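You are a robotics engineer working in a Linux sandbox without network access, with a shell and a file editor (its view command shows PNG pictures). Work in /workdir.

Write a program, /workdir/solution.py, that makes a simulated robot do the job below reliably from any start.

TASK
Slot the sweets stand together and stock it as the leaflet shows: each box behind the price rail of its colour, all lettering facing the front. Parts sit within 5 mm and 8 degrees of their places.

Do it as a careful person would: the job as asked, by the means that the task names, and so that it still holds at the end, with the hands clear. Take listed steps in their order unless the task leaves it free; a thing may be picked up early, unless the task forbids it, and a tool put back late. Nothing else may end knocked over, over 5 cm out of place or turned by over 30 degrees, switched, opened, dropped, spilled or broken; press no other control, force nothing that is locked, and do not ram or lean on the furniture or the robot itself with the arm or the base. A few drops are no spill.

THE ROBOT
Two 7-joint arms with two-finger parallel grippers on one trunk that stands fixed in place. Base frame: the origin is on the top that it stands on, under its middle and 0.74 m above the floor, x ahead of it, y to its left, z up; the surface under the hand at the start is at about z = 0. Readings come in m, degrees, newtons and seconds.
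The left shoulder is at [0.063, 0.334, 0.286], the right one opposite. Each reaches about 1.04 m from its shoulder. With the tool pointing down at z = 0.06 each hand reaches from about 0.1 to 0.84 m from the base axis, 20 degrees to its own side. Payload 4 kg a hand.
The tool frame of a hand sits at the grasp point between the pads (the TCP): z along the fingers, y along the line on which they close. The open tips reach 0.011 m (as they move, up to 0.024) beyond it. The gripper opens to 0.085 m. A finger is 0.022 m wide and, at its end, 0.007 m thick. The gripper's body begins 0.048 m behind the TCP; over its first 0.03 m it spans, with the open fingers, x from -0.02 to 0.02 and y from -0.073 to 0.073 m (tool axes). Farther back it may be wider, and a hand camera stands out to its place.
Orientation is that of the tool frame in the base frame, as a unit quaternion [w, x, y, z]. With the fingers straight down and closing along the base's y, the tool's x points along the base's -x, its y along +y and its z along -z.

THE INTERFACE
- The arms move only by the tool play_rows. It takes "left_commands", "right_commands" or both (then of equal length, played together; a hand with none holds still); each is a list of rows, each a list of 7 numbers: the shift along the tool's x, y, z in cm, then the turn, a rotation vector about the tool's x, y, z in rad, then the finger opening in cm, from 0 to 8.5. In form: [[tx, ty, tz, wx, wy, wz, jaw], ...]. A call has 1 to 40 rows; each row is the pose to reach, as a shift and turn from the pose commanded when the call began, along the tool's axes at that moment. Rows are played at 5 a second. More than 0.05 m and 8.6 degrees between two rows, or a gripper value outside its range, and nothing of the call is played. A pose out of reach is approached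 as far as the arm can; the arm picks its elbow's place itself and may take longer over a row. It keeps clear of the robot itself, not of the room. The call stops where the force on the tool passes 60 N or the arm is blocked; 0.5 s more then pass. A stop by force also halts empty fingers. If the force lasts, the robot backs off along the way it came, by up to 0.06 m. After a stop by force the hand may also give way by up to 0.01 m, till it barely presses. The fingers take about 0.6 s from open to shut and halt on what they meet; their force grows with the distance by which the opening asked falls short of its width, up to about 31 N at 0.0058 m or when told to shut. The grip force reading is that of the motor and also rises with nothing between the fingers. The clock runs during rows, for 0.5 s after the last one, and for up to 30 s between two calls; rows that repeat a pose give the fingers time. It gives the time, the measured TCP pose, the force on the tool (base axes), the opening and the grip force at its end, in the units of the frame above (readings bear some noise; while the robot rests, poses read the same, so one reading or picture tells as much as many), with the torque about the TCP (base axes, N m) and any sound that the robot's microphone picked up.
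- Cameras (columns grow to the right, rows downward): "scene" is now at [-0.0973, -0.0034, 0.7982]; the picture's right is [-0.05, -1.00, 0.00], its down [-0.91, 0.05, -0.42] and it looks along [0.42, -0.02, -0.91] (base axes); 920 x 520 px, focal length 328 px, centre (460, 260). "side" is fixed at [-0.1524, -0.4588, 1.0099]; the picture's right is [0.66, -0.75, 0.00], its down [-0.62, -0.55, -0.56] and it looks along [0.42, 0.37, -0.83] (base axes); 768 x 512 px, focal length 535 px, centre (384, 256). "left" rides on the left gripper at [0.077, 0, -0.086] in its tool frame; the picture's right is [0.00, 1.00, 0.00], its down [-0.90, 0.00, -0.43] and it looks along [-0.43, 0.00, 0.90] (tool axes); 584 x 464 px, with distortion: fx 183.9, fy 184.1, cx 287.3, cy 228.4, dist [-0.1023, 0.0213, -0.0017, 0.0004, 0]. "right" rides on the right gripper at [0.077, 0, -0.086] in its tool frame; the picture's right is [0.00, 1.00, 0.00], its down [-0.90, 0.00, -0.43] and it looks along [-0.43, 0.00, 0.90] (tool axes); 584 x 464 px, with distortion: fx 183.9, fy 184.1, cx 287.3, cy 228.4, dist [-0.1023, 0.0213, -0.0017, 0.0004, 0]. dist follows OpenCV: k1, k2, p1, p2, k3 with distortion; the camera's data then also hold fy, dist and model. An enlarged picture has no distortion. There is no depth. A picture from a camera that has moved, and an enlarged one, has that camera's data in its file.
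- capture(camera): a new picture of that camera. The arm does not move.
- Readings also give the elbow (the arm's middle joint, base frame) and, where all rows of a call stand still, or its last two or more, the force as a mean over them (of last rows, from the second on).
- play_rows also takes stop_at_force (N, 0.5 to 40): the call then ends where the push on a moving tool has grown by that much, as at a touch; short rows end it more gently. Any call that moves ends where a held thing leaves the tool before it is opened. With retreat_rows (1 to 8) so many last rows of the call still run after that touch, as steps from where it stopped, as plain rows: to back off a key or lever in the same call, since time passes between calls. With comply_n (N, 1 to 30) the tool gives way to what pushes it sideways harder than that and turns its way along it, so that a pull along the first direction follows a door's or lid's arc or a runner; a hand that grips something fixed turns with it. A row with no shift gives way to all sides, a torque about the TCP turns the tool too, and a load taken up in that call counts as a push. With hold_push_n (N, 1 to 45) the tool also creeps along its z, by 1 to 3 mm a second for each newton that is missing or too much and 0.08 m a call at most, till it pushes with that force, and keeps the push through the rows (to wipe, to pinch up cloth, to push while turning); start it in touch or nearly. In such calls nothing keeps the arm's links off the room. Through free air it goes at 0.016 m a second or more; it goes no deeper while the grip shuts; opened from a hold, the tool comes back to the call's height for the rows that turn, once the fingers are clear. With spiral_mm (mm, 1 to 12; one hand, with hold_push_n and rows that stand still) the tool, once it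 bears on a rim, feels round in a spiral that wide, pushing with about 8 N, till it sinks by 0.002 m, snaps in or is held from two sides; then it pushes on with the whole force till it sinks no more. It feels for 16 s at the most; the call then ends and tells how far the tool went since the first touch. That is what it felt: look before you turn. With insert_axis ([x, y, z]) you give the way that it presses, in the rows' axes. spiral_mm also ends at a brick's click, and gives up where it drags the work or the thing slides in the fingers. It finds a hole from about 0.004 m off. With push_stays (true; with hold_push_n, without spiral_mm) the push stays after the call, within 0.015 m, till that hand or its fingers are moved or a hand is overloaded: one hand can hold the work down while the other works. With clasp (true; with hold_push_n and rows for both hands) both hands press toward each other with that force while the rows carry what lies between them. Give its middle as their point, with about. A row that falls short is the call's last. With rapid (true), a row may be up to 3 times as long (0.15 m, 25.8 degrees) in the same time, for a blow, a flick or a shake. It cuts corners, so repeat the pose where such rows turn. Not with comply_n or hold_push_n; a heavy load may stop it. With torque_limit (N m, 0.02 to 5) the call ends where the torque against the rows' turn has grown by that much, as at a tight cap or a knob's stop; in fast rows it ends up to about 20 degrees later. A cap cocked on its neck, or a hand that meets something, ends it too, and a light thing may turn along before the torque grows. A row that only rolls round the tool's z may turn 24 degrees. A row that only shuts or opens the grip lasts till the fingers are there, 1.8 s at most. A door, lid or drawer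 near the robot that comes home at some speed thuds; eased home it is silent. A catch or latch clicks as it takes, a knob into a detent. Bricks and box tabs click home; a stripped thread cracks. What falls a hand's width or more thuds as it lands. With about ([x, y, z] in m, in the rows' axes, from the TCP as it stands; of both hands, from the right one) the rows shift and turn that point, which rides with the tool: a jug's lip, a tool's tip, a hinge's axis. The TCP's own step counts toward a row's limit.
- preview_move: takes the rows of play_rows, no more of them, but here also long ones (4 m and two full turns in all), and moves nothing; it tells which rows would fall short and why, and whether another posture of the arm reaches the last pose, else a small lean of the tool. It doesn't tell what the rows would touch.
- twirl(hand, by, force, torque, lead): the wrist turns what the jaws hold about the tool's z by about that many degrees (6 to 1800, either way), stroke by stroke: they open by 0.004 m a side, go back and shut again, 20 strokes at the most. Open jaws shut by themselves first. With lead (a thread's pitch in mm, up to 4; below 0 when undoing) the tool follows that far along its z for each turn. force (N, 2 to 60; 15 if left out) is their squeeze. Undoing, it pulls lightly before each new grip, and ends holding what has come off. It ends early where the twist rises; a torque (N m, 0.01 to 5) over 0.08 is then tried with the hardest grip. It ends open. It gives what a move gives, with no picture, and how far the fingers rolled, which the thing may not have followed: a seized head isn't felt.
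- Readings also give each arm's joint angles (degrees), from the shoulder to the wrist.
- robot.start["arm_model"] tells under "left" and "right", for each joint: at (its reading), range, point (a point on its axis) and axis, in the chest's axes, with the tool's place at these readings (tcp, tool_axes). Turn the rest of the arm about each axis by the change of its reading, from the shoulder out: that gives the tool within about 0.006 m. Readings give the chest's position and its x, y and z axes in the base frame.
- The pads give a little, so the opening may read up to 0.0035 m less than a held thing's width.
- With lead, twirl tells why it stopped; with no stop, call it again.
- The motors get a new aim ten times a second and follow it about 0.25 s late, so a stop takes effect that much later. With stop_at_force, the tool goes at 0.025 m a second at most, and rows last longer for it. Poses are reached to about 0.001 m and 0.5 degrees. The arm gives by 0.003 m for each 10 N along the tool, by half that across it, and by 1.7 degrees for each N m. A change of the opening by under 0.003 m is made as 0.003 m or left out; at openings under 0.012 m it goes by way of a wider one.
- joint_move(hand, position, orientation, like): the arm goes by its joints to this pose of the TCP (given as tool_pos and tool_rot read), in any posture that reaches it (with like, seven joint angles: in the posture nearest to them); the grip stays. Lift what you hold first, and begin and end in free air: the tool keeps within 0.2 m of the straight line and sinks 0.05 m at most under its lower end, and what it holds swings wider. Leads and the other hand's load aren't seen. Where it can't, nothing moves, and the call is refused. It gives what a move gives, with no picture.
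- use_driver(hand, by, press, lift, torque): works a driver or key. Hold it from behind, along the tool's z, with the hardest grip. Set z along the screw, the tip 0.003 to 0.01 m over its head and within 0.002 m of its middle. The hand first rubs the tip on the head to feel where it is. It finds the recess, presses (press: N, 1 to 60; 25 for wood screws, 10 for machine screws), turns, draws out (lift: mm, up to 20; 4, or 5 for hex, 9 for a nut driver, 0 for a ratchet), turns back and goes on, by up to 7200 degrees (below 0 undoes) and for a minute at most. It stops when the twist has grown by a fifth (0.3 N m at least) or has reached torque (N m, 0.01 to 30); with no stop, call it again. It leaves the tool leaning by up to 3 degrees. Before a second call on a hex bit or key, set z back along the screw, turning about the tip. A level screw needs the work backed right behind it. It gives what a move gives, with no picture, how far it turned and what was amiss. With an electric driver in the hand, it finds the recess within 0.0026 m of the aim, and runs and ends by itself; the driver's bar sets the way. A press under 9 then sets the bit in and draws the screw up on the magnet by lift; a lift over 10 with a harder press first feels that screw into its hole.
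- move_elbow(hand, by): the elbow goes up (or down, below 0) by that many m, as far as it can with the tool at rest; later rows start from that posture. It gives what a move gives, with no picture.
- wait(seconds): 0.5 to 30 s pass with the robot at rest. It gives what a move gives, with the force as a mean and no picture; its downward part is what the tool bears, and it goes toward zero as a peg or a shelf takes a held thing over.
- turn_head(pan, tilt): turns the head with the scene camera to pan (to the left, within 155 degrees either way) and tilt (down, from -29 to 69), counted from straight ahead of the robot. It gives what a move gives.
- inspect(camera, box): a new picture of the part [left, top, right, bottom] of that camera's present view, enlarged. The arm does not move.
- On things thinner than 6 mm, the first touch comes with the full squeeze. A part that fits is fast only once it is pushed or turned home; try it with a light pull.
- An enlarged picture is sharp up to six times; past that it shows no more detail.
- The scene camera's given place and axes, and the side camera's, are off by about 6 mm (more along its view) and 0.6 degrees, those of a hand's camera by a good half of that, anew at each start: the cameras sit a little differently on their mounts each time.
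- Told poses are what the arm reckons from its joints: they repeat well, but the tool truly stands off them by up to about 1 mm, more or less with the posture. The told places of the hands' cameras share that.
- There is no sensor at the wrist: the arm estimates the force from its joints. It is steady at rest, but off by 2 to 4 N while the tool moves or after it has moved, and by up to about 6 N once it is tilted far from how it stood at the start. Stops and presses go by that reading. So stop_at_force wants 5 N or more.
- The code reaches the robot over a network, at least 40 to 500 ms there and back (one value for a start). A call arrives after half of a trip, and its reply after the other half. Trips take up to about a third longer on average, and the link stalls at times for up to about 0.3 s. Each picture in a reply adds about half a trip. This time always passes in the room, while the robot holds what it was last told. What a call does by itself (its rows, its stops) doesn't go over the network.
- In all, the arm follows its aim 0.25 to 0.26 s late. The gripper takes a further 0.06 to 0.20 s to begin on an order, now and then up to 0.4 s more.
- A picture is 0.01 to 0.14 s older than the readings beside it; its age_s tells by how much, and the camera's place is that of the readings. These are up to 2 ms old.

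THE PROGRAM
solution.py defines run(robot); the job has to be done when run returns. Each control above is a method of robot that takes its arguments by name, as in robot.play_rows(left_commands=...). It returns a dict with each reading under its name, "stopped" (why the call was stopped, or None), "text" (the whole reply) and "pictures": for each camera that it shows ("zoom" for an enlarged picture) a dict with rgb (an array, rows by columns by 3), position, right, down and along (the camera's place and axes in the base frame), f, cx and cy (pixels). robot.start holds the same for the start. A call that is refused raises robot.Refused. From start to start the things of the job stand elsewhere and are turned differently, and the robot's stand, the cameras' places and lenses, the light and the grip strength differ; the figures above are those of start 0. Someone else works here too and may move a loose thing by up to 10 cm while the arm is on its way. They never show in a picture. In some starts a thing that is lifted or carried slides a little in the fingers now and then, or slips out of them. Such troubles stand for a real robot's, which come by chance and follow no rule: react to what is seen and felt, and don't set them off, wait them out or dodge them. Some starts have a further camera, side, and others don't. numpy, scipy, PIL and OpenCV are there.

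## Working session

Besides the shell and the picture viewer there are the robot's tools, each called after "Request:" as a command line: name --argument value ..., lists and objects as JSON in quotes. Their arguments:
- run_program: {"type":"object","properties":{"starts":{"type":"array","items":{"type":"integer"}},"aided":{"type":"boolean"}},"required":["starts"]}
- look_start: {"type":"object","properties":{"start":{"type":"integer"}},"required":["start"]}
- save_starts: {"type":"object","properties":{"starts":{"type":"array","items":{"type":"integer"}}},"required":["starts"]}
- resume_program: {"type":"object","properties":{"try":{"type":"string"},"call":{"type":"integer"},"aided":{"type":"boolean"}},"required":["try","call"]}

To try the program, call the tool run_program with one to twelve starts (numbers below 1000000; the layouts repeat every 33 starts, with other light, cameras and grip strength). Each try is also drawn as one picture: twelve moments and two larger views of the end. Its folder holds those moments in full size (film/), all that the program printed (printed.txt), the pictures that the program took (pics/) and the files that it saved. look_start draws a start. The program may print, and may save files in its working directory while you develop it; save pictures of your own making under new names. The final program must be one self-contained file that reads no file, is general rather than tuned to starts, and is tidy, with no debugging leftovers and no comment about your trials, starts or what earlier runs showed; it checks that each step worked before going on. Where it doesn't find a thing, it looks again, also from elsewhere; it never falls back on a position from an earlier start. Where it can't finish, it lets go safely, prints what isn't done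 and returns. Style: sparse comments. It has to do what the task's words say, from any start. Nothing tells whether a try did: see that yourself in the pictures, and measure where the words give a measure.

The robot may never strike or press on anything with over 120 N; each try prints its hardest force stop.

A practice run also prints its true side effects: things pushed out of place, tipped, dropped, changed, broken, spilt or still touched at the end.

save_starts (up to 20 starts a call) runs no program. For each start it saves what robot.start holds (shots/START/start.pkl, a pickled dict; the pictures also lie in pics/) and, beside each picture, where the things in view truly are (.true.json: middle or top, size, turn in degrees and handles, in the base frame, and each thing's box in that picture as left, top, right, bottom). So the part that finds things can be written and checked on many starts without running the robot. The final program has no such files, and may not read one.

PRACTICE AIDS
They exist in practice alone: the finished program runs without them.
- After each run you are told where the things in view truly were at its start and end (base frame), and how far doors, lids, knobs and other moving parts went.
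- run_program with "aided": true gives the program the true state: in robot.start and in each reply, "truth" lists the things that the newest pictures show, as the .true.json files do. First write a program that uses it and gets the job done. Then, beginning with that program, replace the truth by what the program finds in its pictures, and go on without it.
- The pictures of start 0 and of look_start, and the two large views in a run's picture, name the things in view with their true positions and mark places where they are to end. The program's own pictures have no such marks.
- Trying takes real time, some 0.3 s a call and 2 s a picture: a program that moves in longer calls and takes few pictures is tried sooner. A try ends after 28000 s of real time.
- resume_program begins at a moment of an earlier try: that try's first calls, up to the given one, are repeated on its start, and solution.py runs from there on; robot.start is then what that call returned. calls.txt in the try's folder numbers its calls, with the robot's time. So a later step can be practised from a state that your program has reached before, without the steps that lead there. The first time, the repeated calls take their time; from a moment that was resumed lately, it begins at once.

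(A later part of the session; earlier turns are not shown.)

```bash
cd /workdir && cat src/p2_vision.py
```

```text
# ---------------------------------------------------------------- vision

TONES = {
    'yellow': lambda r, g, b: (np.minimum(r, g) - 1.6 * b) / .6,
    'red': lambda r, g, b: (r - 1.2 * np.maximum(g, b) - 1.2 * abs(g - b)) / .7,
    'green': lambda r, g, b: (g - 1.07 * np.maximum(r, b)) / .3,
    'blue': lambda r, g, b: (b - 1.1 * np.maximum(r, g)) / .5,
    'tan': lambda r, g, b: np.minimum(r - 1.1 * b, np.minimum(5 * (b - .28 * r), 6 * (g - .58 * r))) / .45,
    'white': lambda r, g, b: np.log(np.minimum(np.minimum(r, g), b) + .15) / .55 + 3,
}
FAR = 3000.


def sample(image, uv):
    shape = uv.shape[:-1]
    uv = uv.reshape(-1, shape[-1], 2).astype(np.float32)
    out = cv2.remap(image, uv, None, cv2.INTER_LINEAR, borderMode=cv2.BORDER_REPLICATE)
    return out.reshape(shape + image.shape[2:])


def told_pose(picture):
    axes = np.array([picture['right'], picture['down'], picture['along']]).T
    return pose(1000 * np.array(picture['position']), Rotation.from_matrix(axes).as_matrix())


class Camera:
    def __init__(self, picture):
        self.lens = {k: v for k, v in picture.items() if k != 'rgb'}
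        self.size = picture['rgb'].shape[1::-1]
        self.offset = np.eye(4)
        rgb = picture['rgb'][::4, ::4].reshape(-1, 3).astype(float)
        rgb = rgb[(rgb.min(1) > 50) & (rgb.max(1) < 240)]
        self.gains = np.ones(3)
        for spread in (.3, .15):
            even = rgb * self.gains
            grey = rgb[np.ptp(even, axis=1) < spread * even.max(1)]
            if len(grey) > 100:
                self.gains = 1 / np.median(grey / grey.mean(1, keepdims=True), 0)

    def frame(self, local):
        """The box in the camera's own picture round points given in its frame."""
        lens = self.lens
        xy = np.clip(local[:, :2] / np.maximum(local[:, 2:], 20), -1.7, 1.7)
        k, r2 = lens.get('dist', (0, 0)), np.minimum((xy ** 2).sum(1, keepdims=True), 4)
        uv = xy * (1 + k[0] * r2 + k[1] * r2 ** 2) * lens['f'] + (lens['cx'], lens['cy'])
        size = np.array(self.size)
        lo = np.clip(uv.min(0) - 6, 0, size - 60)
        hi = np.clip(uv.max(0) + 6, lo + 58, size - 1)
        return [int(v) for v in (*lo, *hi)]


class View:
    """An undistorted picture, with the robot's body as it stood then."""

    def __init__(self, picture, camera, hands, arms):
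        self.told = told_pose(picture)
        self.T = self.told @ camera.offset
        self.f, self.middle = picture['f'], np.array([picture['cx'], picture['cy']])
        self.size = np.array(picture['rgb'].shape[1::-1])
        self.hands, self.arms = hands.grown(1.5), arms
        rgb = (picture['rgb'] * camera.gains).astype(np.float32)
        level = np.clip(np.percentile(rgb[::4, ::4].max(2), 60), 70, 130)
        self.rgb = cv2.GaussianBlur(rgb / np.float32(level), (0, 0), .8)
        self.cache, self.gradients = {}, {}

    @property
    def eye(self):
        return self.T[:3, 3]

    def local(self, P):
        return (P - self.eye) @ self.T[:3, :3]

    def project(self, P):
        c = self.local(P)
        return c[..., :2] / np.maximum(c[..., 2:], 1) * self.f + self.middle

    def contains(self, uv, border=3):
        return ((uv > border) & (uv < self.size - 1 - border)).all(-1)

    def scale(self, p):
        """Pixels to a mm at the point p."""
        return self.f / max(self.local(p)[2], 30)

    def shows(self, P, scenery):
        ok = self.contains(self.project(P)) & (self.local(P)[:, 2] > 30)
        near = P[ok] + .6 * unit(self.eye - P[ok])
        ok[ok] = ~(Solid.join([self.hands, scenery]).hides(self.eye, near) | spheres_hide(self.arms, self.eye, near))
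        return ok

    def tone(self, colour):
        if colour not in self.cache:
            self.cache[colour] = np.maximum(TONES[colour](*self.rgb.transpose(2, 0, 1)), 0)
        return self.cache[colour]

    def slopes(self, colour, blur):
        blur = 2 ** (round(2 * np.log2(np.clip(blur, .7, 8))) / 2)
        if (colour, blur) not in self.gradients:
            if len(self.gradients) > 5:
                del self.gradients[next(iter(self.gradients))]
            soft = cv2.GaussianBlur(self.tone(colour), (0, 0), blur)
            self.gradients[colour, blur] = np.dstack(np.gradient(soft)[::-1]) * np.float32(2.5 * np.hypot(blur, 1.2))
        return self.gradients[colour, blur]

    def depths(self, scenery=None):
        """How far off the robot or the given scenery is at each pixel; FAR where there is neither."""
        if 'rays' not in self.cache:
            u, v = np.meshgrid(*(np.arange(2.5, n, 6) for n in self.size))
            rays = np.c_[(np.c_[u.ravel(), v.ravel()] - self.middle) / self.f, np.ones(u.size)]
            ends = self.eye + FAR * rays @ self.T[:3, :3].T
            self.cache['rays'] = ends, u.shape, ~(self.hands.hides(self.eye, ends) | spheres_hide(self.arms, self.eye, ends))
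        ends, shape, clear = self.cache['rays']
        depths = np.float32(FAR * clear * (1 if scenery is None else scenery.entry(self.eye, ends))).reshape(shape)
        return cv2.resize(depths, tuple(map(int, self.size)), interpolation=cv2.INTER_NEAREST)

    def open_mask(self, scenery=None):
        return cv2.blur(np.float32(self.depths(scenery) >= FAR), (6, 6))

    def mask(self, colour, area, ignored):
        """How surely each pixel is of the colour; white is what is paler than the table in the area."""
        tone = self.tone(colour)
        if colour == 'white':
            table = self.from_above(tone, 0, area, 4.)[self.from_above(self.open_mask(ignored), 0, area, 4.) > .9]
            return np.clip(1.6 * (tone - np.percentile(table if len(table) else tone, 40)) - .3, 0, 1).astype(np.float32)
        size = int(7 * self.f / self.eye[2]) | 1
        return cv2.morphologyEx(np.clip(4 * tone - (1.6 if colour == 'tan' else .4), 0, 1), cv2.MORPH_CLOSE, np.ones((size, size)))

    def from_above(self, image, z, area, step):
        """The image laid on the level z; rows run along x and columns along y."""
        x, y = np.meshgrid(np.arange(area[0], area[1], step), np.arange(area[2], area[3], step), indexing='ij')
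        uv = self.project(np.dstack([x, y, np.full(x.shape, z)]))
        return sample(image, uv) * self.contains(uv, 0)


class Outline:
    """Points on the edges that a view should show of a part; normals point to the side with more of its colour."""

    def __init__(self, view, part, scenery):
        shape, R = part.shape, part.T[:3, :3]
        P, normals = apply(part.T, shape.points), shape.normals @ R.T
        facing = (normals * unit(view.eye - P)[:, None]).sum(2)
        printed = shape.widths[:, 1] == 0
        seen = (facing * np.maximum(shape.widths, .1) * view.scale(part.centre()) > 1.2)
        seen[printed, 1] = False
        up = normals[..., 2]
        crease = seen.all(1)
        wide = (facing * shape.widths).min(1) * view.scale(part.centre()) > 3
        owner = np.where(crease, up.argmax(1), seen.argmax(1))
        use = seen.any(1) & (~crease | (wide & (abs(up[:, 0] - up[:, 1]) > .5) & shape.creased))
        use[use] = view.shows(P[use], Solid.join([scenery, part.solid().grown(-.25)]))
        self.view, self.part, self.points = view, part, shape.points[use]
        self.index = shape.index[use]  #D
        P, inward = P[use], -normals[use, 1 - owner[use]]
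        uv = view.project(P)
        t = unit(view.project(P + shape.along[use] @ R.T) - uv)
        n = t[:, ::-1] * (1, -1)
        self.normals = n * np.sign(((view.project(P + inward) - uv) * n).sum(1))[:, None]
        self.crease = crease[use]
        self.weights = np.where(self.crease, .4, 1.)

    def world(self):
        return apply(self.part.T, self.points)

    def score(self, moves, blur):
        """How well the picture's edges agree after each of these moves of the part."""
        if not len(self.points):
            return np.zeros(len(moves))
        every = len(self.points) // 160 + 1
        P = self.world()[::every] @ moves[:, :3, :3].transpose(0, 2, 1) + moves[:, None, :3, 3]
        slopes = self.view.slopes(self.part.colour, blur * self.view.scale(self.part.centre()))
        rise = (sample(slopes, self.view.project(P)) * self.normals[::every]).sum(2)
        rise = np.where(self.crease[::every], np.maximum(rise, -.5 * rise), rise)
        return np.tanh(2.5 * rise) @ self.weights[::every] * every

    def match(self, reach):
        """The distance in pixels from each point to the nearest fitting edge, and how clear that edge is."""
        view = self.view
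        reach = max(1.5, reach * view.scale(self.part.centre()))
        steps = np.arange(-np.ceil(reach) - 2, np.ceil(reach) + 2.1, .5)
        line = view.project(self.world())[:, None] + self.normals[:, None] * steps[:, None]
        rgb, tone = sample(view.rgb, line), sample(view.tone(self.part.colour), line)
        change = norm(rgb[:, 3:-1] - rgb[:, 1:-3], axis=2)
        rise = np.tanh(5 * (tone[:, 4:] - tone[:, :-4]))[:, 1:-1]
        rise[self.crease] = np.maximum(rise, -.5 * rise)[self.crease]
        a, b, c = change[:, :-2], change[:, 1:-1], change[:, 2:]
        steps = steps[3:-3]
        clear = (b >= a) * (b > c) * np.maximum(rise, 0)
        i, k = np.arange(len(line)), (clear * np.sqrt(b) * np.exp(-(steps / reach) ** 2)).argmax(1)
        a, b, c = a[i, k], b[i, k], c[i, k]
        return steps[k] + .25 * np.clip((a - c) / np.minimum(a - 2 * b + c, -1e-6), -2, 2), clear[i, k]

    def support(self):
        """The weight of the points that lie on an edge, and of all of them."""
        if not len(self.points):
            return 0., 0.
        off, clear = self.match(1.)
        near = abs(off) < max(1., .8 * self.view.scale(self.part.centre()))
        return float(self.weights @ (near * np.clip(3 * clear - .3, 0, 1))), float(self.weights.sum())


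class Freedom:
    """A small unknown move, shared by parts or by views, with its likely size along and about the pivot's axes."""

    def __init__(self, members, sigma, pivot=None):
        self.members, self.sigma, self.v = members, np.array(sigma, float), np.zeros(6)
        self.pivots = [m.T if pivot is None else pivot for m in members]

    @classmethod
    def of(cls, part, sigma):
        return cls([part], sigma, part.T @ shift(*part.shape.centre))

    def moves(self, v, i=0):
        return self.pivots[i] @ twist(v) @ inv(self.pivots[i])

    def take(self, v):
        for i, member in enumerate(self.members):
            member.T = self.moves(v, i) @ member.T
        self.v += v


def search(outlines, freedom, spread, blurs=(2., 1.2, .7)):
    """Moves the freedom's parts to where their edges agree best within the spread."""
    spread = np.array(spread, float)
    best = np.zeros((1, 6))
    for i, blur in enumerate(blurs):
        if i == 0:
            v = RANDOM.uniform(-1, 1, (3000, 6)) * spread * RANDOM.choice([.4, 1, 1], (3000, 1))
        else:
            v = best[RANDOM.integers(len(best), size=900)] + RANDOM.normal(size=(900, 6)) * spread * .2 / i ** 1.5
        v = np.vstack([best, v])
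        score = sum(o.score(freedom.moves(v), blur) for o in outlines)
        score *= 1 - .03 * ((v / np.maximum(spread, 1e-3)) ** 2).sum(1)
        best = v[np.argsort(-score)[:10]]
    freedom.take(best[0])


def refine(outlines, freedoms, reaches=(2., 1.2, .8)):
    """Robust least squares of the freedoms on the edges found."""
    outlines = [o for o in outlines if len(o.points)]
    prior = 1 / np.maximum(np.concatenate([f.sigma for f in freedoms]), 1e-3) ** 2
    for reach in reaches if outlines else ():
        rows, offs, clears, sigmas, scales = [], [], [], [], []
        for o in outlines:
            view, P = o.view, o.world()
            c = view.local(P)
            pull = np.c_[o.normals, -(o.normals * c[:, :2]).sum(1) / c[:, 2]] * view.f / c[:, 2:] @ view.T[:3, :3].T
            J = np.zeros((len(P), len(freedoms), 6))
            for k, freedom in enumerate(freedoms):
                for member, F in zip(freedom.members, freedom.pivots):
                    if member is o.part or member is view:
                        row = np.c_[pull @ F[:3, :3], np.radians(np.cross(P - F[:3, 3], pull)) @ F[:3, :3]]
                        J[:, k] += -row if member is view else row
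            off, clear = o.match(reach)
            rows.append(J.reshape(len(P), -1))
            offs.append(off)
            clears.append(clear * o.weights)
            sigmas.append(np.hypot(.5, .25 * view.f / c[:, 2]))
            scales.append(np.maximum(.5, .4 * reach * view.f / c[:, 2]))
        J, off, clear, sigma, scale = map(np.concatenate, (rows, offs, clears, sigmas, scales))
        sofar, step = np.concatenate([f.v for f in freedoms]), np.zeros(len(prior))
        for _ in range(6):
            w = clear / sigma ** 2 / (1 + ((off - J @ step) / scale) ** 2) ** 1.5
            step = np.linalg.solve(J.T * w @ J + np.diag(prior), J.T @ (w * off) - prior * sofar)
        for freedom, v in zip(freedoms, step.reshape(-1, 6)):
            freedom.take(v)


def agreement(outlines):
    """The share of the outline that lies on edges, and the amount."""
    on, whole = np.sum([o.support() for o in outlines], 0)
    return on / max(whole, 1), on


def locate(part, view, scenery, spread, sigma=None):
    """Fits a part that is within the spread of where it is thought to be."""
    sigma = spread if sigma is None else sigma
    freedom = Freedom([part], sigma, pose(part.centre())) if part.fallen() else Freedom.of(part, sigma)
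    search([Outline(view, part, scenery)], freedom, spread)
    for reaches in ((2., 1.4), (1., .8)):
        refine([Outline(view, part, scenery)], [freedom], reaches)
    return agreement([Outline(view, part, scenery)])


def oblong(length, width, yaw, step):
    n = int(np.hypot(length, width) / 2 / step) + 2
    x, y = np.mgrid[-n:n + 1, -n:n + 1] * step
    c, s = np.cos(np.radians(yaw)), np.sin(np.radians(yaw))
    return abs(c * x + s * y) - width / 2, abs(c * y - s * x) - length / 2


# Levels at which the colour must show, then the footprint along y and x, and the foot's height.
FOOTPRINTS = {'base': ((22,), 240, 224, 0), 'shelf': ((18,), 220, 56, 8), 'header': ((66,), 230, 5, 6),
              'rail': ((34,), 170, 5, 10), 'box': ((6, 28, 50), 26, 26, 0)}


def guesses(view, kind, colour, area, ignored, count):
    """Rough poses at which the view shows the part's footprint in its colour."""
    levels, length, width, foot = FOOTPRINTS[kind]
    step = 4. if kind == 'base' else 3.
    seen = view.from_above(view.open_mask(ignored), levels[-1], area, step) > .9
    if not seen.any():
        return []
    mask = view.mask(colour, area, ignored)
    cover = np.float32(np.min([view.from_above(mask, z, area, step) for z in levels], 0) * seen)
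    yaws = (0,) if kind == 'box' else np.arange(-45, 45, 3.) if kind == 'base' else np.arange(-90, 90, 4.)
    best, best_yaw = np.full(cover.shape, -9., np.float32), np.zeros(cover.shape)
    for yaw in yaws:
        across, along = oblong(length, width, yaw, step)
        out = np.maximum(across, along)
        inside = np.clip(.5 - out / step, 0, 1)
        ring = (along > 3) & (along < 30) & (across < 0) if width < 10 else (out > 3) & (out < 12)
        kernel = inside / inside.sum() - (0 if kind == 'box' else .8) * ring / ring.sum()
        if width < 10:
            behind = (across > 4) & (across < 10) & (along < 0)
            kernel -= .5 * behind / behind.sum()
        score = cv2.filter2D(cover, -1, np.float32(kernel), borderType=cv2.BORDER_CONSTANT)
        best_yaw[score > best] = yaw
        best = np.maximum(best, score)
    found = []
    x, y = np.mgrid[:best.shape[0], :best.shape[1]] * step + np.array(area[::2])[:, None, None]
    while len(found) < count and best.max() > .25:
        i = np.unravel_index(best.argmax(), best.shape)
        T = flat(x[i], y[i], foot, best_yaw[i])
        found.append(T)
        u, v = (x - x[i]) * T[0, 0] + (y - y[i]) * T[1, 0], (y - y[i]) * T[0, 0] - (x - x[i]) * T[1, 0]
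        best[(abs(u) < max(25, .9 * width)) & (abs(v) < max(25, .6 * length))] = -9
    return found


def settle(kind, colour, T, view, scenery):
    """Fits a part to a rough pose; gives the part, the share of its outline that is found, and the amount."""
    if kind == 'box':
        starts, spread = [T @ turn(Z, a) for a in range(0, 180, 12)], (12, 12, 0, 0, 0, 7)
    elif kind in ('shelf', 'base'):
        starts, spread = [T @ turn(Z, a) for a in range(0, 360, 180 if kind == 'shelf' else 90)], (9, 14, 0, 0, 0, 4)
    else:
        starts, spread = [T], (9, 14, 0, 0, 0, 4)
    parts = [Part(kind, colour, start) for start in starts]
    if kind == 'box':
        moves = RANDOM.uniform(-1, 1, (250, 6)) * spread

        def promise(part):
            outline = Outline(view, part, scenery)
            return outline.score(Freedom.of(part, spread).moves(moves), 2.).max() / (outline.weights.sum() + 10)
        parts = sorted(parts, key=promise)[-3:]
    results = []
    for part in parts:
        result = locate(part, view, scenery, spread, np.add(spread, (0, 0, 1, .15, .15, 0)))
        if kind == 'shelf':
            result = locate(part, view, scenery, (4, 4, 6, 5, 14, 1.5))
        if kind == 'base':
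            result = locate(part, view, scenery, (9, 9, 14, .4, .4, 1), (9, 9, 14, 1.5, 1.5, 2))
        results.append((part, *result))
    return max(results, key=lambda r: r[1] * r[2])


def detect(view, kind, colour, area, scenery, ignored, count):
    return [settle(kind, colour, T, view, scenery) for T in guesses(view, kind, colour, area, ignored, count)]


# ---------------------------------------------------------------- vision of parts that lie anyhow

def grid(ys, zs):
    return np.array(list(itertools.product(ys, zs)), float)


def circle(z, radius):
    a = np.linspace(0, 2 * np.pi, 20, endpoint=False)
    return np.c_[radius * np.cos(a), z + radius * np.sin(a)]


# Spots (y, z) of the front that bear white ink, and spots that are bare.
LETTERING = {'box': (circle(19, 7.8), np.vstack([circle(19, 2.5), grid((-14, 14), np.arange(12, 27, 2))])),
             'rail': (grid(np.arange(-38, 39, 1.5), (18, 20)), grid(np.arange(-38, 39, 3), (6, 8))),
             'header': (grid(np.arange(-70, 71, 3), (39, 45)), grid(np.arange(-70, 71, 6), (17, 23)))}


def legibility(view, part, scenery):
    """Above zero where the view shows the lettering as the part's pose has it, below where it should but doesn't."""
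    score = 0.
    for T in [part.T, part.T @ turn(Z, 180)][:(part.kind in LETTERING) + (part.kind == 'box')]:
        facing = T[:3, 0] @ unit(part.centre() - view.eye)
        spots = [apply(T, np.c_[np.full(len(s), -part.shape.size[0] / 2), s]) for s in LETTERING[part.kind]]
        shown = [view.shows(P, scenery) for P in spots]
        share = min(s.mean() for s in shown)
        if facing > .2 and share > .3:
            ink, bare = (sample(view.rgb, view.project(P[s])) for P, s in zip(spots, shown))
            contrast = (ink.min(1).mean() - bare.min(1).mean()) / max(ink.max(1).mean(), .1)
            score += facing * share * (contrast - .06)
    return score


def orient(part, views, scenery, likely, by_edges=False):
    """Settles which way round the part is, by its lettering and its edges."""
    options = [Part(part.kind, part.colour, part.T @ flip) for flip in part.shape.flips]
    worth = np.array([sum(legibility(v, p, scenery) for v in views) + .02 * (p.T * likely)[:3, :3].sum() for p in options])
    if by_edges and part.kind not in ('box', 'rail'):
        on, whole = np.sum([[Outline(view, p, scenery).support() for p in options] for view in views], 0).T
        worth += (2 * on - whole) / max(whole.max(), 30)
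    note('    orient', part, worth)  #D
    part.T = options[worth.argmax()].T


class Traces:
    """Where a view shows a colour that no known part accounts for."""

    def __init__(self, view, alike, area, scenery):
        self.view, self.colour, self.blurred, signs = view, next(iter(alike)), {}, []
        self.mm = view.f / view.eye[2]
        self.depths = cv2.erode(view.depths(scenery), np.ones((5, 5)))
        inner = view.depths(scenery.grown(-2))
        for colour, solid in alike.items():
            known, mask = view.depths(solid.grown(2)), view.mask(colour, area, scenery)
            known = cv2.dilate(np.uint8((known < FAR) & (known <= inner)), np.ones((5, 5)))
            sign = np.minimum((3 if colour in ('white', 'tan') else 8) * mask - 1.5, 1)
            signs.append(np.where(known, np.minimum(sign, 0), sign))
        self.signs = cv2.morphologyEx(np.float32(np.max(signs, 0)), cv2.MORPH_CLOSE, self.square(8))

    def square(self, size):
        return np.ones((int(size * self.mm) | 1,) * 2)

    def open(self, P):
        """Where the points fall in the picture, and whether nothing known hides them."""
        uv, depth = self.view.project(P), self.view.local(P)[..., 2]
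        return uv, self.view.contains(uv) & (depth > 30) & (depth < sample(self.depths, uv) + 3)

    def at(self, P, blur):
        """For each point: 1 where it may be of the part, less than 0 where it can't, 0 where it isn't shown."""
        if blur not in self.blurred:
            self.blurred = {blur: cv2.GaussianBlur(self.signs, (0, 0), blur * self.mm) if blur else
                            cv2.dilate(self.signs, self.square(5))}
        uv, shown = self.open(P)
        return sample(self.blurred[blur], uv) * shown

    def contour(self, P, normals, blur):
        """How well the picture bears out those of the edge points that lie on the silhouette."""
        uv, shown = self.open(P)
        facing = (normals * (self.view.eye - P)[..., None, :]).sum(-1)
        inward = -unit((abs(facing[..., ::-1, None]) * normals).sum(-2) @ self.view.T[:3, :2])
        rise = (sample(self.view.slopes(self.colour, blur * self.mm), uv) * inward).sum(-1)
        return (np.tanh(2.5 * rise) - .25) * shown * (facing.prod(-1) < 0)


def lumps(traces, area, count):
    """The largest clouds of points at which the views agree that there is something."""
    P = np.stack(np.meshgrid(np.arange(*area[:2], 6.), np.arange(*area[2:], 6.), np.arange(2, 230, 6.), indexing='ij'), -1)
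    votes = np.array([[t.at(layer, 0) for layer in P] for t in traces])
    labels, n = ndimage.label(np.where(votes > 0, votes, 2 * votes).sum(0) > 1.3, np.ones((3, 3, 3)))
    sizes = np.bincount(labels.ravel(), np.exp(-P[..., 2] / 70).ravel(), n + 1)[1:]
    return [P[labels == i + 1] for i in np.argsort(-sizes)[:count] if sizes[i] > 10]


def coverings(traces, shape, lump):
    """A few poses at which the shape covers the traces and has its silhouette on edges."""
    skin, faces = shape.solid.skin(140)
    some = RANDOM.permutation(len(shape.points))[:130]
    corners, jumps = shape.solid.corners(), Rotation.create_group('O')
    jumps = jumps[abs(abs(jumps.as_matrix()) @ shape.size - shape.size).max(1) < 30].as_rotvec(degrees=True)

    def score(T, blur):
        R = T[:, :3, :3].transpose(0, 2, 1)
        P, E, C = ((points - shape.centre) @ R + T[:, None, :3, 3] for points in (skin, shape.points[some], corners))
        total = .02 * np.minimum(C[..., 2].min(1) + 1, 0)
        for t in traces:
            total += (t.at(P, blur) * np.maximum(faces @ R @ unit(t.view.eye - lump.mean(0)), 0)).mean(1)
            if blur < 5:
                total += t.contour(E, shape.normals[some] @ R[:, None], blur).mean(1)
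        return total

    n = 4000
    square = Rotation.create_group('O')[RANDOM.integers(24, size=n)]
    spin = Rotation.from_rotvec(RANDOM.normal(size=(n, 3)) * RANDOM.choice((0, .5), (n, 1)) * (1, 1, 0)) \
        * Rotation.from_rotvec(np.outer(RANDOM.uniform(0, np.pi, n), Z))
    T = twist(np.c_[lump[RANDOM.integers(len(lump), size=(n, 3))].mean(1), np.degrees((spin * square).as_rotvec())])
    for blur, kept, rounds in ((6., 80, 4), (3., 40, 5), (1.5, 16, 8), (.7, 8, 6)):
        T = T[np.argsort(-score(T, blur))[:kept]]
        for _ in range(rounds):
            steps = RANDOM.normal(size=(kept, 32, 6)) * blur * shape.per_mm * RANDOM.choice((0, .6, 2), (kept, 32, 6))
            steps[:, :12] = 0
            steps[:, 1:4, 3:] = jumps[RANDOM.integers(len(jumps), size=(kept, 3))]
            steps[:, 4:12, :3] = np.eye(3)[shape.size.argmax()] * RANDOM.normal(size=(kept, 8, 1)) * shape.size.max() / 7
            trials = T[:, None] @ twist(steps.reshape(-1, 6)).reshape(kept, -1, 4, 4)
            T = trials[np.arange(kept), score(trials.reshape(-1, 4, 4), blur).reshape(kept, -1).argmax(1)]
    return T[np.argsort(-score(T, .7))[:3]] @ pose(-shape.centre)


def merit(result):
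    return (result[1] - .4) * result[2]


def lay_flat(part, scenery):
    """The part's pose if it rests squarely on the table or on the scenery, or None where it plainly doesn't."""
    R, centre = part.T[:3, :3], part.centre()
    i = abs(R[2]).argmax()
    T = pose(centre) @ aligning(R[:, i] * np.sign(R[2, i]), Z) @ pose(-centre) @ part.T
    for level in np.unique(np.round(np.r_[0, scenery.corners()[:, 2].reshape(-1, 8).max(1)], 1)):
        resting = shift(z=level - part.shape.solid.at(T).corners()[:, 2].min()) @ T
        solid = part.shape.solid.at(resting)
        if norm(solid.corners() - part.solid().corners(), axis=1).max() < 3.5 and (level == 0 or solid.gap(scenery) < .5):
            return resting
    return None


def pick_out(kind, colour, views, starts, scenery, likely):
    """Fits a part, however it lies, from the best of the starts; gives it, the share of its outline found, and the amount."""
    def outlines():
        return [Outline(view, part, scenery) for view in views]

    results = []
    for T in starts:
        part = Part(kind, colour, T)
        for spread in (4, 2):
            orient(part, views, scenery, likely, True)
            freedom = Freedom.of(part, spread * part.shape.per_mm)
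            search(outlines(), freedom, freedom.sigma)
            refine(outlines(), [freedom])
        results.append((part, *agreement(outlines())))
    part, share, amount = max(results, key=merit)
    resting = lay_flat(part, scenery)
    if resting is not None:
        part.T = resting
        refine(outlines(), [Freedom([part], (2, 2, 0, 0, 0, 2), pose(part.centre()))])
    orient(part, views, scenery, likely, True)
    return part, share, amount
```

```bash
cd /workdir && cat src/p3_robot.py src/p4_plan.py
```

```text
# ---------------------------------------------------------------- the robot

class Setback(Exception):
    """A step went wrong, and may be tried anew."""


class Refusal(Setback):
    """The robot did not take an order."""


class Arm:
    def __init__(self, start, name):
        self.name, self.kin = name, Kinematics(start, name)
        self.read(start)
        self.aim, self.jaw = self.T, min(85., self.width)
        self.held = self.grip = self.grasp = self.held_width = None

    def read(self, reply):
        w, x, y, z = reply[f'{self.name}_tool_rot']
        self.T = pose(1000 * np.array(reply[f'{self.name}_tool_pos']), Rotation.from_quat((x, y, z, w)).as_matrix())
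        self.q = np.array(reply[f'{self.name}_joint angles'])
        self.width = 1000 * reply[f'{self.name}_grip_width']
        self.force = np.array(reply[f'{self.name}_ft_force'])

    def hand(self):
        return hand_solid(self.width).at(self.T)

    def rest(self, lean=25):
        """A posture that keeps the arm up and out of the way."""
        return np.array([0, -lean, 0, 45 + lean, 0, 105, 90 * np.sign(self.q[6] or 1)])


class Body:
    def __init__(self, robot):
        self.robot = robot
        start = robot.start
        self.arms = [Arm(start, name) for name in HANDS]
        self.cameras = {name: Camera(start['pictures'][name]) for name in ('scene', *HANDS)}
        self.head = told_pose(start['pictures']['scene'])
        self.mounts = {a.name: inv(a.T) @ told_pose(start['pictures'][a.name]) for a in self.arms}

    def other(self, arm):
        return self.arms[arm is self.arms[0]]

    def call(self, name, **arguments):
        try:
            reply = getattr(self.robot, name)(**arguments)
        except self.robot.Refused as refusal:
            raise Refusal(f'{name} was refused: {refusal}')
        if 'left_tool_pos' in reply:
            for arm in self.arms:
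                arm.read(reply)
                if arm.held:
                    arm.held.T = arm.T @ arm.grip
        return reply

    def rows(self, arm, poses, jaw):
        steps = [untwist(inv(arm.aim) @ T) for T in poses]
        return {f'{arm.name}_commands': [[*map(float, v[:3] / 10), *map(float, np.radians(v[3:])), float(jaw) / 10]
                                         for v in steps]}

    def line(self, A, B, step):
        v = untwist(inv(A) @ B)
        tilt = norm(v[3:5])
        n = int(np.ceil(max(1, norm(v[:3]) / step, norm(v[3:]) / (20 if tilt < .01 and norm(v[:3]) < .01 else 8))))
        return list(A @ twist(np.outer(np.arange(1, n + 1) / n, v)))

    def play(self, arm, poses, jaw=None, **options):
        """Moves through the poses; tells whether it got to the last."""
        jaw = arm.jaw if jaw is None else jaw
        for i in range(0, len(poses), 40):
            batch, before = poses[i:i + 40], arm.aim
            reply = self.call('play_rows', **self.rows(arm, batch, jaw), **options)
            arm.aim, arm.jaw = batch[-1], jaw
            short = reply['stopped'] or apart(arm.T, arm.aim)[0] > 8
            if short:
                path = [T for A, B in zip([before] + batch, batch) for T in self.line(A, B, .3)]
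                arm.aim = min(path, key=lambda T: sum(apart(T, arm.T)))
            off, turned = apart(arm.T, arm.aim)
            if (off > 1.8 or turned > 1) and norm(arm.force) < 8:
                note('    resync', untwist(inv(arm.aim) @ arm.T))  #D
                arm.aim = arm.T
            self.check_hold(arm)
            if short:
                return False
        return True

    def check_hold(self, arm):
        if arm.held and arm.width < arm.held_width - 1.8:
            part, arm.held = arm.held, None
            raise Setback(f'the {part} slipped out of the {arm.name} hand')

    def move(self, arm, T, step=40., **options):
        return self.play(arm, self.line(arm.aim, T, step), **options)

    def reaches(self, arm, T):
        reply = self.call('preview_move', **self.rows(arm, self.line(arm.aim, T, 30), arm.jaw))
        return not reply.get(f'{arm.name} hand would fall short')

    def set_jaw(self, arm, jaw):
        self.play(arm, [arm.aim], jaw=jaw)

    def swing(self, arm, q):
        T = arm.kin.forward(q)[0][0]
        x, y, z, w = Rotation.from_matrix(T[:3, :3]).as_quat()
        reply = self.call('joint_move', hand=arm.name, position=[float(v) / 1000 for v in T[:3, 3]],
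                          orientation=[float(v) for v in (w, x, y, z)], like=[float(v) for v in q])
        arrived = not reply['stopped'] and apart(arm.T, T)[0] < 8
        arm.aim = T if arrived else arm.T
        self.check_hold(arm)
        if not arrived:
            raise Setback(f'the {arm.name} arm was stopped on its way')

    def face_table(self):
        self.call('turn_head', pan=0, tilt=66)
        self.head = told_pose(self.call('capture', camera='scene')['pictures']['scene'])

    def blockers(self):
        return (Solid.join([MAST_PLATE] + [arm.hand() for arm in self.arms]),
                np.vstack([MAST[:-4]] + [arm.kin.spheres(arm.q)[0] for arm in self.arms]))

    def camera_pose(self, name):
        return self.head if name == 'scene' else self.arms[HANDS.index(name)].T @ self.mounts[name]

    def look(self, name, P):
        """An enlarged picture of the points P."""
        camera = self.cameras[name]
        box = camera.frame(apply(inv(self.camera_pose(name) @ camera.offset), P))
        picture = self.call('inspect', camera=name, box=box)['pictures']['zoom']
        if name in HANDS:
            arm = self.arms[HANDS.index(name)]
            arm.T = pose(arm.T[:3, 3], (told_pose(picture) @ inv(self.mounts[name]))[:3, :3])
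            if arm.held:
                arm.held.T = arm.T @ arm.grip
        return View(picture, camera, *self.blockers())
# ---------------------------------------------------------------- planning

HOVER = 60.
Way = namedtuple('Way', 'cost goal lean posture')
TILTS = ((0, 0.), (15, 2.), (-15, 2.), (30, 5.), (-30, 5.), (45, 10.), (-45, 10.))


def along_y(offsets, heights):
    return [((0, y, z), abs(y) / 12 + 2 * i) for y in offsets for i, z in enumerate(heights)]


# For each kind: the closing axis, the width there, openings to come with, the one to leave with, fingertip spots.
HOLDS = {
    'side': [(Y, 8, (24,), 22, [((34, 0, 78), 0), ((29, 0, 76), 1), ((40, 0, 80), 1), ((-12, 0, 46), 8)], 0)],
    'shelf': [(X, 56, (70, 64), 66, along_y((0, 18, -18, 36, -36, 54, -54, 70, -70), (-2.5, 2.5, 6.)), 0)],
    'header': [(X, 5, (22,), 18, along_y((0, 30, -30, 60, -60), (28, 38)), 0)],
    'rail': [(X, 4, (20, 14), 13, along_y((0, 20, -20, 40, -40, 60, -60, 72, -72), (12,)), 0)],
    'box': [(Y, 40, (54, 47), 48, along_y((0,), (28, 34, 42)), 0), (X, 30, (44, 37), 37, along_y((0,), (36, 44)), 6)],
}
# Further holds, from any side, on parts that have fallen: the closing axis, the width there, spots midway in the part.
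LENGTHWISE = (0, 24, -24, 48, -48, 70, -70)
SPARE_HOLDS = {
    'side': [(X, 22, [(POST_X, 0, 125), (POST_X, 0, 155)]), (Z, 66, [(-35, 0, 33)]), (Z, 45, [(-72, 0, 22.5)]),
             (Y, 8, [(x, 0, 18) for x in (-80, -30, 30, 80)] + [(88, 0, 70), (88, 0, 150)])],
    'shelf': [(axis, width, [(0, y, 6) for y in (*LENGTHWISE, 92, -92)]) for axis, width in ((X, 56), (Z, 12))],
    'header': [(Z, 62, [(0, y, 31) for y in LENGTHWISE]), (X, 5, [(0, y, 31) for y in (*LENGTHWISE, 95, -95)])],
    'rail': [(axis, width, [(0, y, 13) for y in LENGTHWISE]) for axis, width in ((Z, 26), (X, 4))],
    'box': [(axis, width, [(0, 0, z) for z in (15, 28, 41)]) for axis, width in ((Y, 40), (X, 30))] + [(Z, 56, [(0, 0, 28)])],
}


class Grasp:
    """A pose of the tool in a part's frame: its fingertips at the spot, coming along down and then tilted."""

    def __init__(self, spot, axis, down, tilt, width, openings, release, cost):
        R = np.array([np.cross(axis, down), axis, down]).T
        self.G = pose(spot) @ turn(axis, tilt) @ pose(R=R) @ shift(z=-tip_reach(width))
        self.width, self.openings, self.release, self.cost = width, openings, release, cost


def grasps(kind):
    for axis, width, openings, release, spots, extra in HOLDS[kind]:
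        for (spot, price), (tilt, toll), sign in itertools.product(spots, TILTS, (1, -1)):
            lift = 9 * np.sin(np.radians(abs(tilt))) if kind in ('shelf', 'rail') else 0
            yield Grasp(spot + lift * Z, sign * axis, -Z, tilt, width, openings, release, extra + price + toll)


def spare_grasps(kind):
    shape = SHAPES[kind]
    for axis, width, spots in SPARE_HOLDS[kind]:
        for down, spot, (tilt, toll), sign in itertools.product((X, Y, Z, -X, -Y, -Z), spots, TILTS, (1, -1)):
            half = abs(down) @ shape.size / 2
            if down @ axis or abs(tilt) > 6 * half:
                continue
            for short in (0, 3) if half > 5 else (0,):
                depth = min(half - .4, 5) - short - 11 * np.sin(np.radians(abs(tilt))) * (half < 14)
                yield Grasp(spot + depth * down, sign * axis, down, tilt, width, (width + 14, width + 8), width + 12,
                            norm(spot - shape.centre) / 16 + toll * (1 + 2 * (half < 5)) + short)


GRASPS = {kind: sorted(grasps(kind), key=lambda g: g.cost) for kind in HOLDS}
SPARE_GRASPS = {kind: sorted(spare_grasps(kind), key=lambda g: g.cost) for kind in HOLDS}


class Room:
    """What an arm has to keep clear of."""

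    def __init__(self, solid, spheres, clutter, right_limit):
        self.solid, self.spheres, self.clutter, self.right_limit = solid, spheres, clutter, right_limit

    def hand_gap(self, hand, enough=8.):
        gap = min(hand.gap(self.solid, enough), hand.gap_to_spheres(self.spheres) - 8, hand.corners()[:, 2].min() + 3)
        near = self.clutter[norm(self.clutter[:, :2] - hand.c[:, :2].mean(0), axis=1) < 150]
        return min(gap, hand.distance(near).min(initial=np.inf))

    def arm_gaps(self, arm, q):
        S = arm.kin.spheres(q)
        moving, outer = S[:, 10:].reshape(-1, 4), S[:, 22:].reshape(-1, 4)
        return np.r_[(self.solid.distance(moving[:, :3]) - moving[:, 3]).min(1), sphere_gaps(moving, self.spheres),
                     sphere_gaps(outer, S[0, :9]), (moving[:, 1:3] - moving[:, 3:]).min(0) - (self.right_limit, 0)]


def own_gap(arm, q, hand):
    return hand.gap_to_spheres(arm.kin.spheres(q)[0, :9])


def stances(arm, room, T, up, width):
    """Postures that hover over the tool pose T and can come straight down to it, with their costs."""
    if not arm.kin.spans(T):
        return []
    high = arm.kin.postures(pose(HOVER * up) @ T)
    if not len(high) or own_gap(arm, high[0], hand_solid(width).at([T, pose(HOVER * up) @ T])) < 14:
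        return []
    low, ok = arm.kin.solve(T, high)
    margin = np.minimum(arm.kin.margin(high), arm.kin.margin(low))
    out = []
    for a, b, spare in zip(high[ok], low[ok], margin[ok]):
        gap = room.arm_gaps(arm, [a, b]).min() if spare > 4 else 0
        if gap > 12:
            out.append((max(0, 22 - spare) / 2 + abs(a[2]) / 25 + max(0, 45 - gap) / 6 + max(0, 18 - abs(b[5])) / 3, a))
    return out


def travel(a, b):
    return abs(a - b).max() / 50


class Plan:
    """How an arm takes a part, and the seat that it is for or else the place where it is set aside."""

    def __init__(self, cost, part, arm, grasp, opening, pick, way):
        self.cost, self.part, self.arm, self.grasp, self.opening, self.pick = cost, part, arm, grasp, opening, pick
        self.way, self.seat, self.rest = way, None, None


def crowding(gap):
    return 1.5 * max(0, 6 - gap)


def upward(part, grasp):
    """The way in which a part is lifted."""
    if not part.fallen():
        return part.T[:3, 2]
    closing = (part.T @ grasp.G)[:3, 1]
    return unit(Z - closing[2] * closing)


def pick_gap(room, part, grasp, opening):
    T, up = part.T @ grasp.G, upward(part, grasp)
    hand = hand_solid(opening).at([pose(h * up) @ T for h in (0, 25, HOVER)])
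    if hand.gap(part.solid(), 3.) < 2.9:
        return 0
    return room.hand_gap(Solid.join([hand, hand_solid(grasp.width).at(T)]).at(shift(z=2. * part.fallen())))


def place_gap(room, T, grasp):
    way = [shift(z=h) @ T for h in (0, 25, HOVER)]
    return room.hand_gap(Solid.join([hand_solid(grasp.release).at(way), hand_solid(grasp.width).at(T)]))


def hands_gap(part, G, held, grasp):
    """The gap between a hand that holds the part at G and one that takes it over by the grasp."""
    taking = hand_solid(grasp.openings[0]).at([grasp.G @ shift(z=-h) for h in (0, 25, HOVER)])
    if norm(apply(G, WRIST) - apply(grasp.G, WRIST)) < 260 or taking.gap(part.shape.solid, 3.) < 2.9:
        return 0
    giving = hand_solid(held.release).at([G @ shift(z=-h) for h in (0, 25, HOVER)])
    return Solid.join([giving, hand_solid(held.width).at(G)]).gap(
        Solid.join([taking, hand_solid(grasp.width).at(grasp.G)]), 14.)


def best_place(arm, room, goals, grasp, G, starts, least=2.5):
    """The cheapest way to one of the goals for a part that is held at G."""
    options = []
    for goal, leans in goals:
        for lean in leans:
            T = goal @ turn(Y, -lean) @ G
            gap = place_gap(room, T, grasp) if T[2, 2] < -.55 else 0
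            if gap > least:
                blind = 6 * (T[0, 0] > .3)
                options += [Way(crowding(gap) + blind + cost + min(travel(a, b) + c for c, a in starts), goal, lean, b)
                            for cost, b in stances(arm, room, T, Z, grasp.release)]
                break
    return min(options, key=lambda way: way.cost, default=None)


def best_plan(part, choice, rooms, tolls, onward, banned):
    """The cheapest way for an arm to take the part by a grasp of the choice; onward prices the rest of the way."""
    best, found = None, 0
    for grasp in choice:
        if best and (grasp.cost + 2 > best.cost or found > 8):
            break
        T = part.T @ grasp.G
        for arm, room in rooms.items():
            if T[2, 2] > -.6 or (arm, grasp) in banned or not arm.kin.spans(T):
                continue
            gap, opening = max((min(pick_gap(room, part, grasp, w), 6) - 1.5 * i, w)
                               for i, w in enumerate(grasp.openings))
            if gap < (2. if opening == grasp.openings[0] else .5):
                continue
            picks = [(c + travel(arm.q, q) / 2, q) for c, q in stances(arm, room, T, upward(part, grasp), opening)]
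            way = onward(arm, room, grasp, picks) if picks else None
            if way:
                found += 1
                cost = grasp.cost + crowding(gap) + way.cost + tolls[arm]
                if not best or cost < best.cost:
                    pick = min(picks, key=lambda p: p[0] + travel(p[1], way.posture))[1]
                    best = Plan(cost, part, arm, grasp, opening, pick, way)
    return best


def escapes(part, room):
    """Level shifts that a part is free to make and that leave room for the fingers, the short and roomy ones first."""
    solid, scenery, found = part.solid(), room.solid, []
    tall = scenery.corners()[:, 2].reshape(-1, 8).max(1) > solid.corners()[:, 2].min() + 3
    walls = Solid(scenery.c[tall], scenery.R[tall], scenery.h[tall])
    holds = [hand_solid(g.openings[0]).at(shift(z=2) @ part.T @ g.G) for g in SPARE_GRASPS[part.kind]
             if (part.T @ g.G)[2, 2] < -.8][:120:3]
    for angle in range(0, 360, 10):
        for length in range(20, 201, 20):
            move = turn(Z, angle)[:3, 0] * length
            if solid.at([pose(move * (1 - k / length)) for k in (0, 10)]).gap(walls) < min(solid.gap(walls), 0) - 2:
                break
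            roomy = np.mean([hand.at(pose(move)).gap(walls, 8.) > 7 for hand in holds] or [0])
            found += [(length / 100 - np.sqrt(roomy) + RANDOM.uniform(0, .5), move)] * bool(roomy)
    return [move for _, move in sorted(found, key=lambda r: r[0])]


def presses(arm, room, part, move):
    """Costs, hovering postures and tool poses for pressing on the top of a part while it makes the move."""
    solid, hand = part.solid(), hand_solid(0)
    middle = np.average(solid.c, 0, solid.h.prod(1))
    for offset in (0, 35, -35, 65, -65):
        top = middle + offset * part.T[:3, part.shape.size.argmax()] + 300 * Z
        spot = top - 300 * Z * solid.entry(top, (top - 400 * Z)[None])[0] * 4 / 3
        for (tilt, toll), yaw in itertools.product(TILTS[:5], range(0, 360, 30) if spot[2] > 0 else ()):
            lift = 11 * np.sin(np.radians(abs(tilt)))
            T = flat(*spot + lift * Z, yaw) @ turn(Y, 180 + tilt) @ shift(z=-tip_reach(0))
            way = [shift(z=h) @ pose(k * move) @ T for h, k in ((HOVER, 0), (25, 0), (3, 0), (3, .3), (3, .6), (3, 1), (30, 1))]
            if arm.kin.spans(T) and (gap := room.hand_gap(hand.at(way))) > 2.5:
                for cost, q in stances(arm, room, T, Z, 0):
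                    end, ok = arm.kin.solve(way[-2], q)
                    if ok[0] and arm.kin.margin(end)[0] > 8 and room.arm_gaps(arm, end).min() > 12:
                        yield cost + toll + crowding(gap) + abs(offset) / 12 + travel(arm.q, q) / 2, q, T


def sweep_gaps(arm, room, q):
    """The least gap to each obstacle over the postures."""
    T = arm.kin.forward(q)[0]
    load = [hand_solid(max(arm.width, arm.jaw))] + ([arm.held.shape.solid.at(arm.grip)] if arm.held else [])
    hand = Solid.join(load).at(T)
    return np.r_[hand.gaps(room.solid, 30.), hand.distance(room.spheres[:, :3]).min(0) - room.spheres[:, 3] - 5,
                 hand.corners()[:, 1:].min(0) - (room.right_limit, 12), own_gap(arm, q[0], hand), room.arm_gaps(arm, q)]


def free_swing(arm, room, a, b, least=8.):
    """Whether the swing keeps well off each obstacle, or at any rate as far as its ends do."""
    q = np.linspace(a, b, int(abs(a - b).max() / 2.5) + 2)
    ends = sweep_gaps(arm, room, q[[0, -1]])
    return ends.min() >= least and (sweep_gaps(arm, room, q) >= np.minimum(22, ends - 2)).all()


def legs(arm, a, b):
    """The swing from a to b, cut so that the tool keeps near a straight line on each leg."""
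    P = arm.kin.forward(np.linspace(a, b, 13))[0][:, :3, 3]
    stray = norm(P - np.linspace(P[0], P[-1], 13), axis=1).max()
    if stray < 140 and P[:, 2].min() > min(P[0, 2], P[-1, 2]) - 30:
        return [b]
    return legs(arm, a, (a + b) / 2) + legs(arm, (a + b) / 2, b)


def glide(arm, room, postures):
    """Rows that follow the swing as far as the arm is fit for them, and whether they will do in place of it."""
    stops = [arm.q, *postures]
    q = np.vstack([np.linspace(a, b, int(abs(a - b).max() * 2) + 2) for a, b in zip(stops, stops[1:])])
    T = arm.kin.forward(q)[0]
    turns = Rotation.from_matrix(T[:-1, :3, :3].transpose(0, 2, 1) @ T[1:, :3, :3]).magnitude()
    done = np.cumsum(np.r_[0, np.maximum(norm(np.diff(T[:, :3, 3], axis=0), axis=1) / 40, np.degrees(turns) / 7.2)])
    n = int(np.ceil(done[-1]))
    picks = np.searchsorted(done, done[-1] * (np.arange(n) + .5) / n).tolist() + [len(q) - 1]
    way = [arm.q]
    for i in picks:
        nearest, ok = arm.kin.solve(T[i], way[-1])
        if not ok[0] or arm.kin.margin(nearest)[0] < 4 or room.arm_gaps(arm, nearest).min() < 8:
            return list(T[picks[:len(way) - 1]]), False
        way.append(nearest[0])
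    way = np.array(way)
    return list(T[picks]), (abs(way[-1] - q[-1]).max() < 22 and arm.kin.margin(way).min() > 12
                            and abs(np.diff(way, axis=0)).max() < 16 and room.arm_gaps(arm, way).min() > 35)


def raised(arm, room, q):
    """Heights to which the hand can rise straight from the posture, with the postures there."""
    out, T = [(0, q)], arm.kin.forward(q)[0][0]
    for h in (50, 100, 160, 230, 300):
        higher, ok = arm.kin.solve(shift(z=h) @ T, out[-1][1])
        pair = np.linspace(out[-1][1], higher[0], 4)
        if not ok[0] or arm.kin.margin(higher)[0] < 5 or \
                (sweep_gaps(arm, room, pair) < np.minimum(8, sweep_gaps(arm, room, pair[:1]) - 1.5)).any():
            break
        out.append((h, higher[0]))
    return out


def route(arm, room, goal):
    """How far to rise first, the postures to swing through, and how far to sink at the end."""
    if free_swing(arm, room, arm.q, goal):
        return 0, legs(arm, arm.q, goal), 0
    pairs = sorted(itertools.product(raised(arm, room, arm.q), raised(arm, room, goal)), key=lambda p: p[0][0] + p[1][0])
    for least in (8., -np.inf):
        for (rise, a), (sink, b) in pairs:
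            if free_swing(arm, room, a, b, least):
                return rise, legs(arm, a, b), sink
    for attempt in range(300):
        (rise, a), (sink, b) = pairs[-1 - RANDOM.integers(min(len(pairs), 8))]
        mix = RANDOM.uniform(size=7)
        via = (a * mix + b * (1 - mix) + RANDOM.uniform(size=7) * (0, -30, 0, -25, 0, 25, 0)
               + RANDOM.normal(size=7) * attempt / 12)
        if arm.kin.margin(via)[0] > 5 and sweep_gaps(arm, room, via[None]).min() > 25 \
                and free_swing(arm, room, a, via, -np.inf) and free_swing(arm, room, via, b, -np.inf):
            return rise, legs(arm, a, via) + legs(arm, via, b), sink
    raise Setback(f'no free way for the {arm.name} arm')
```

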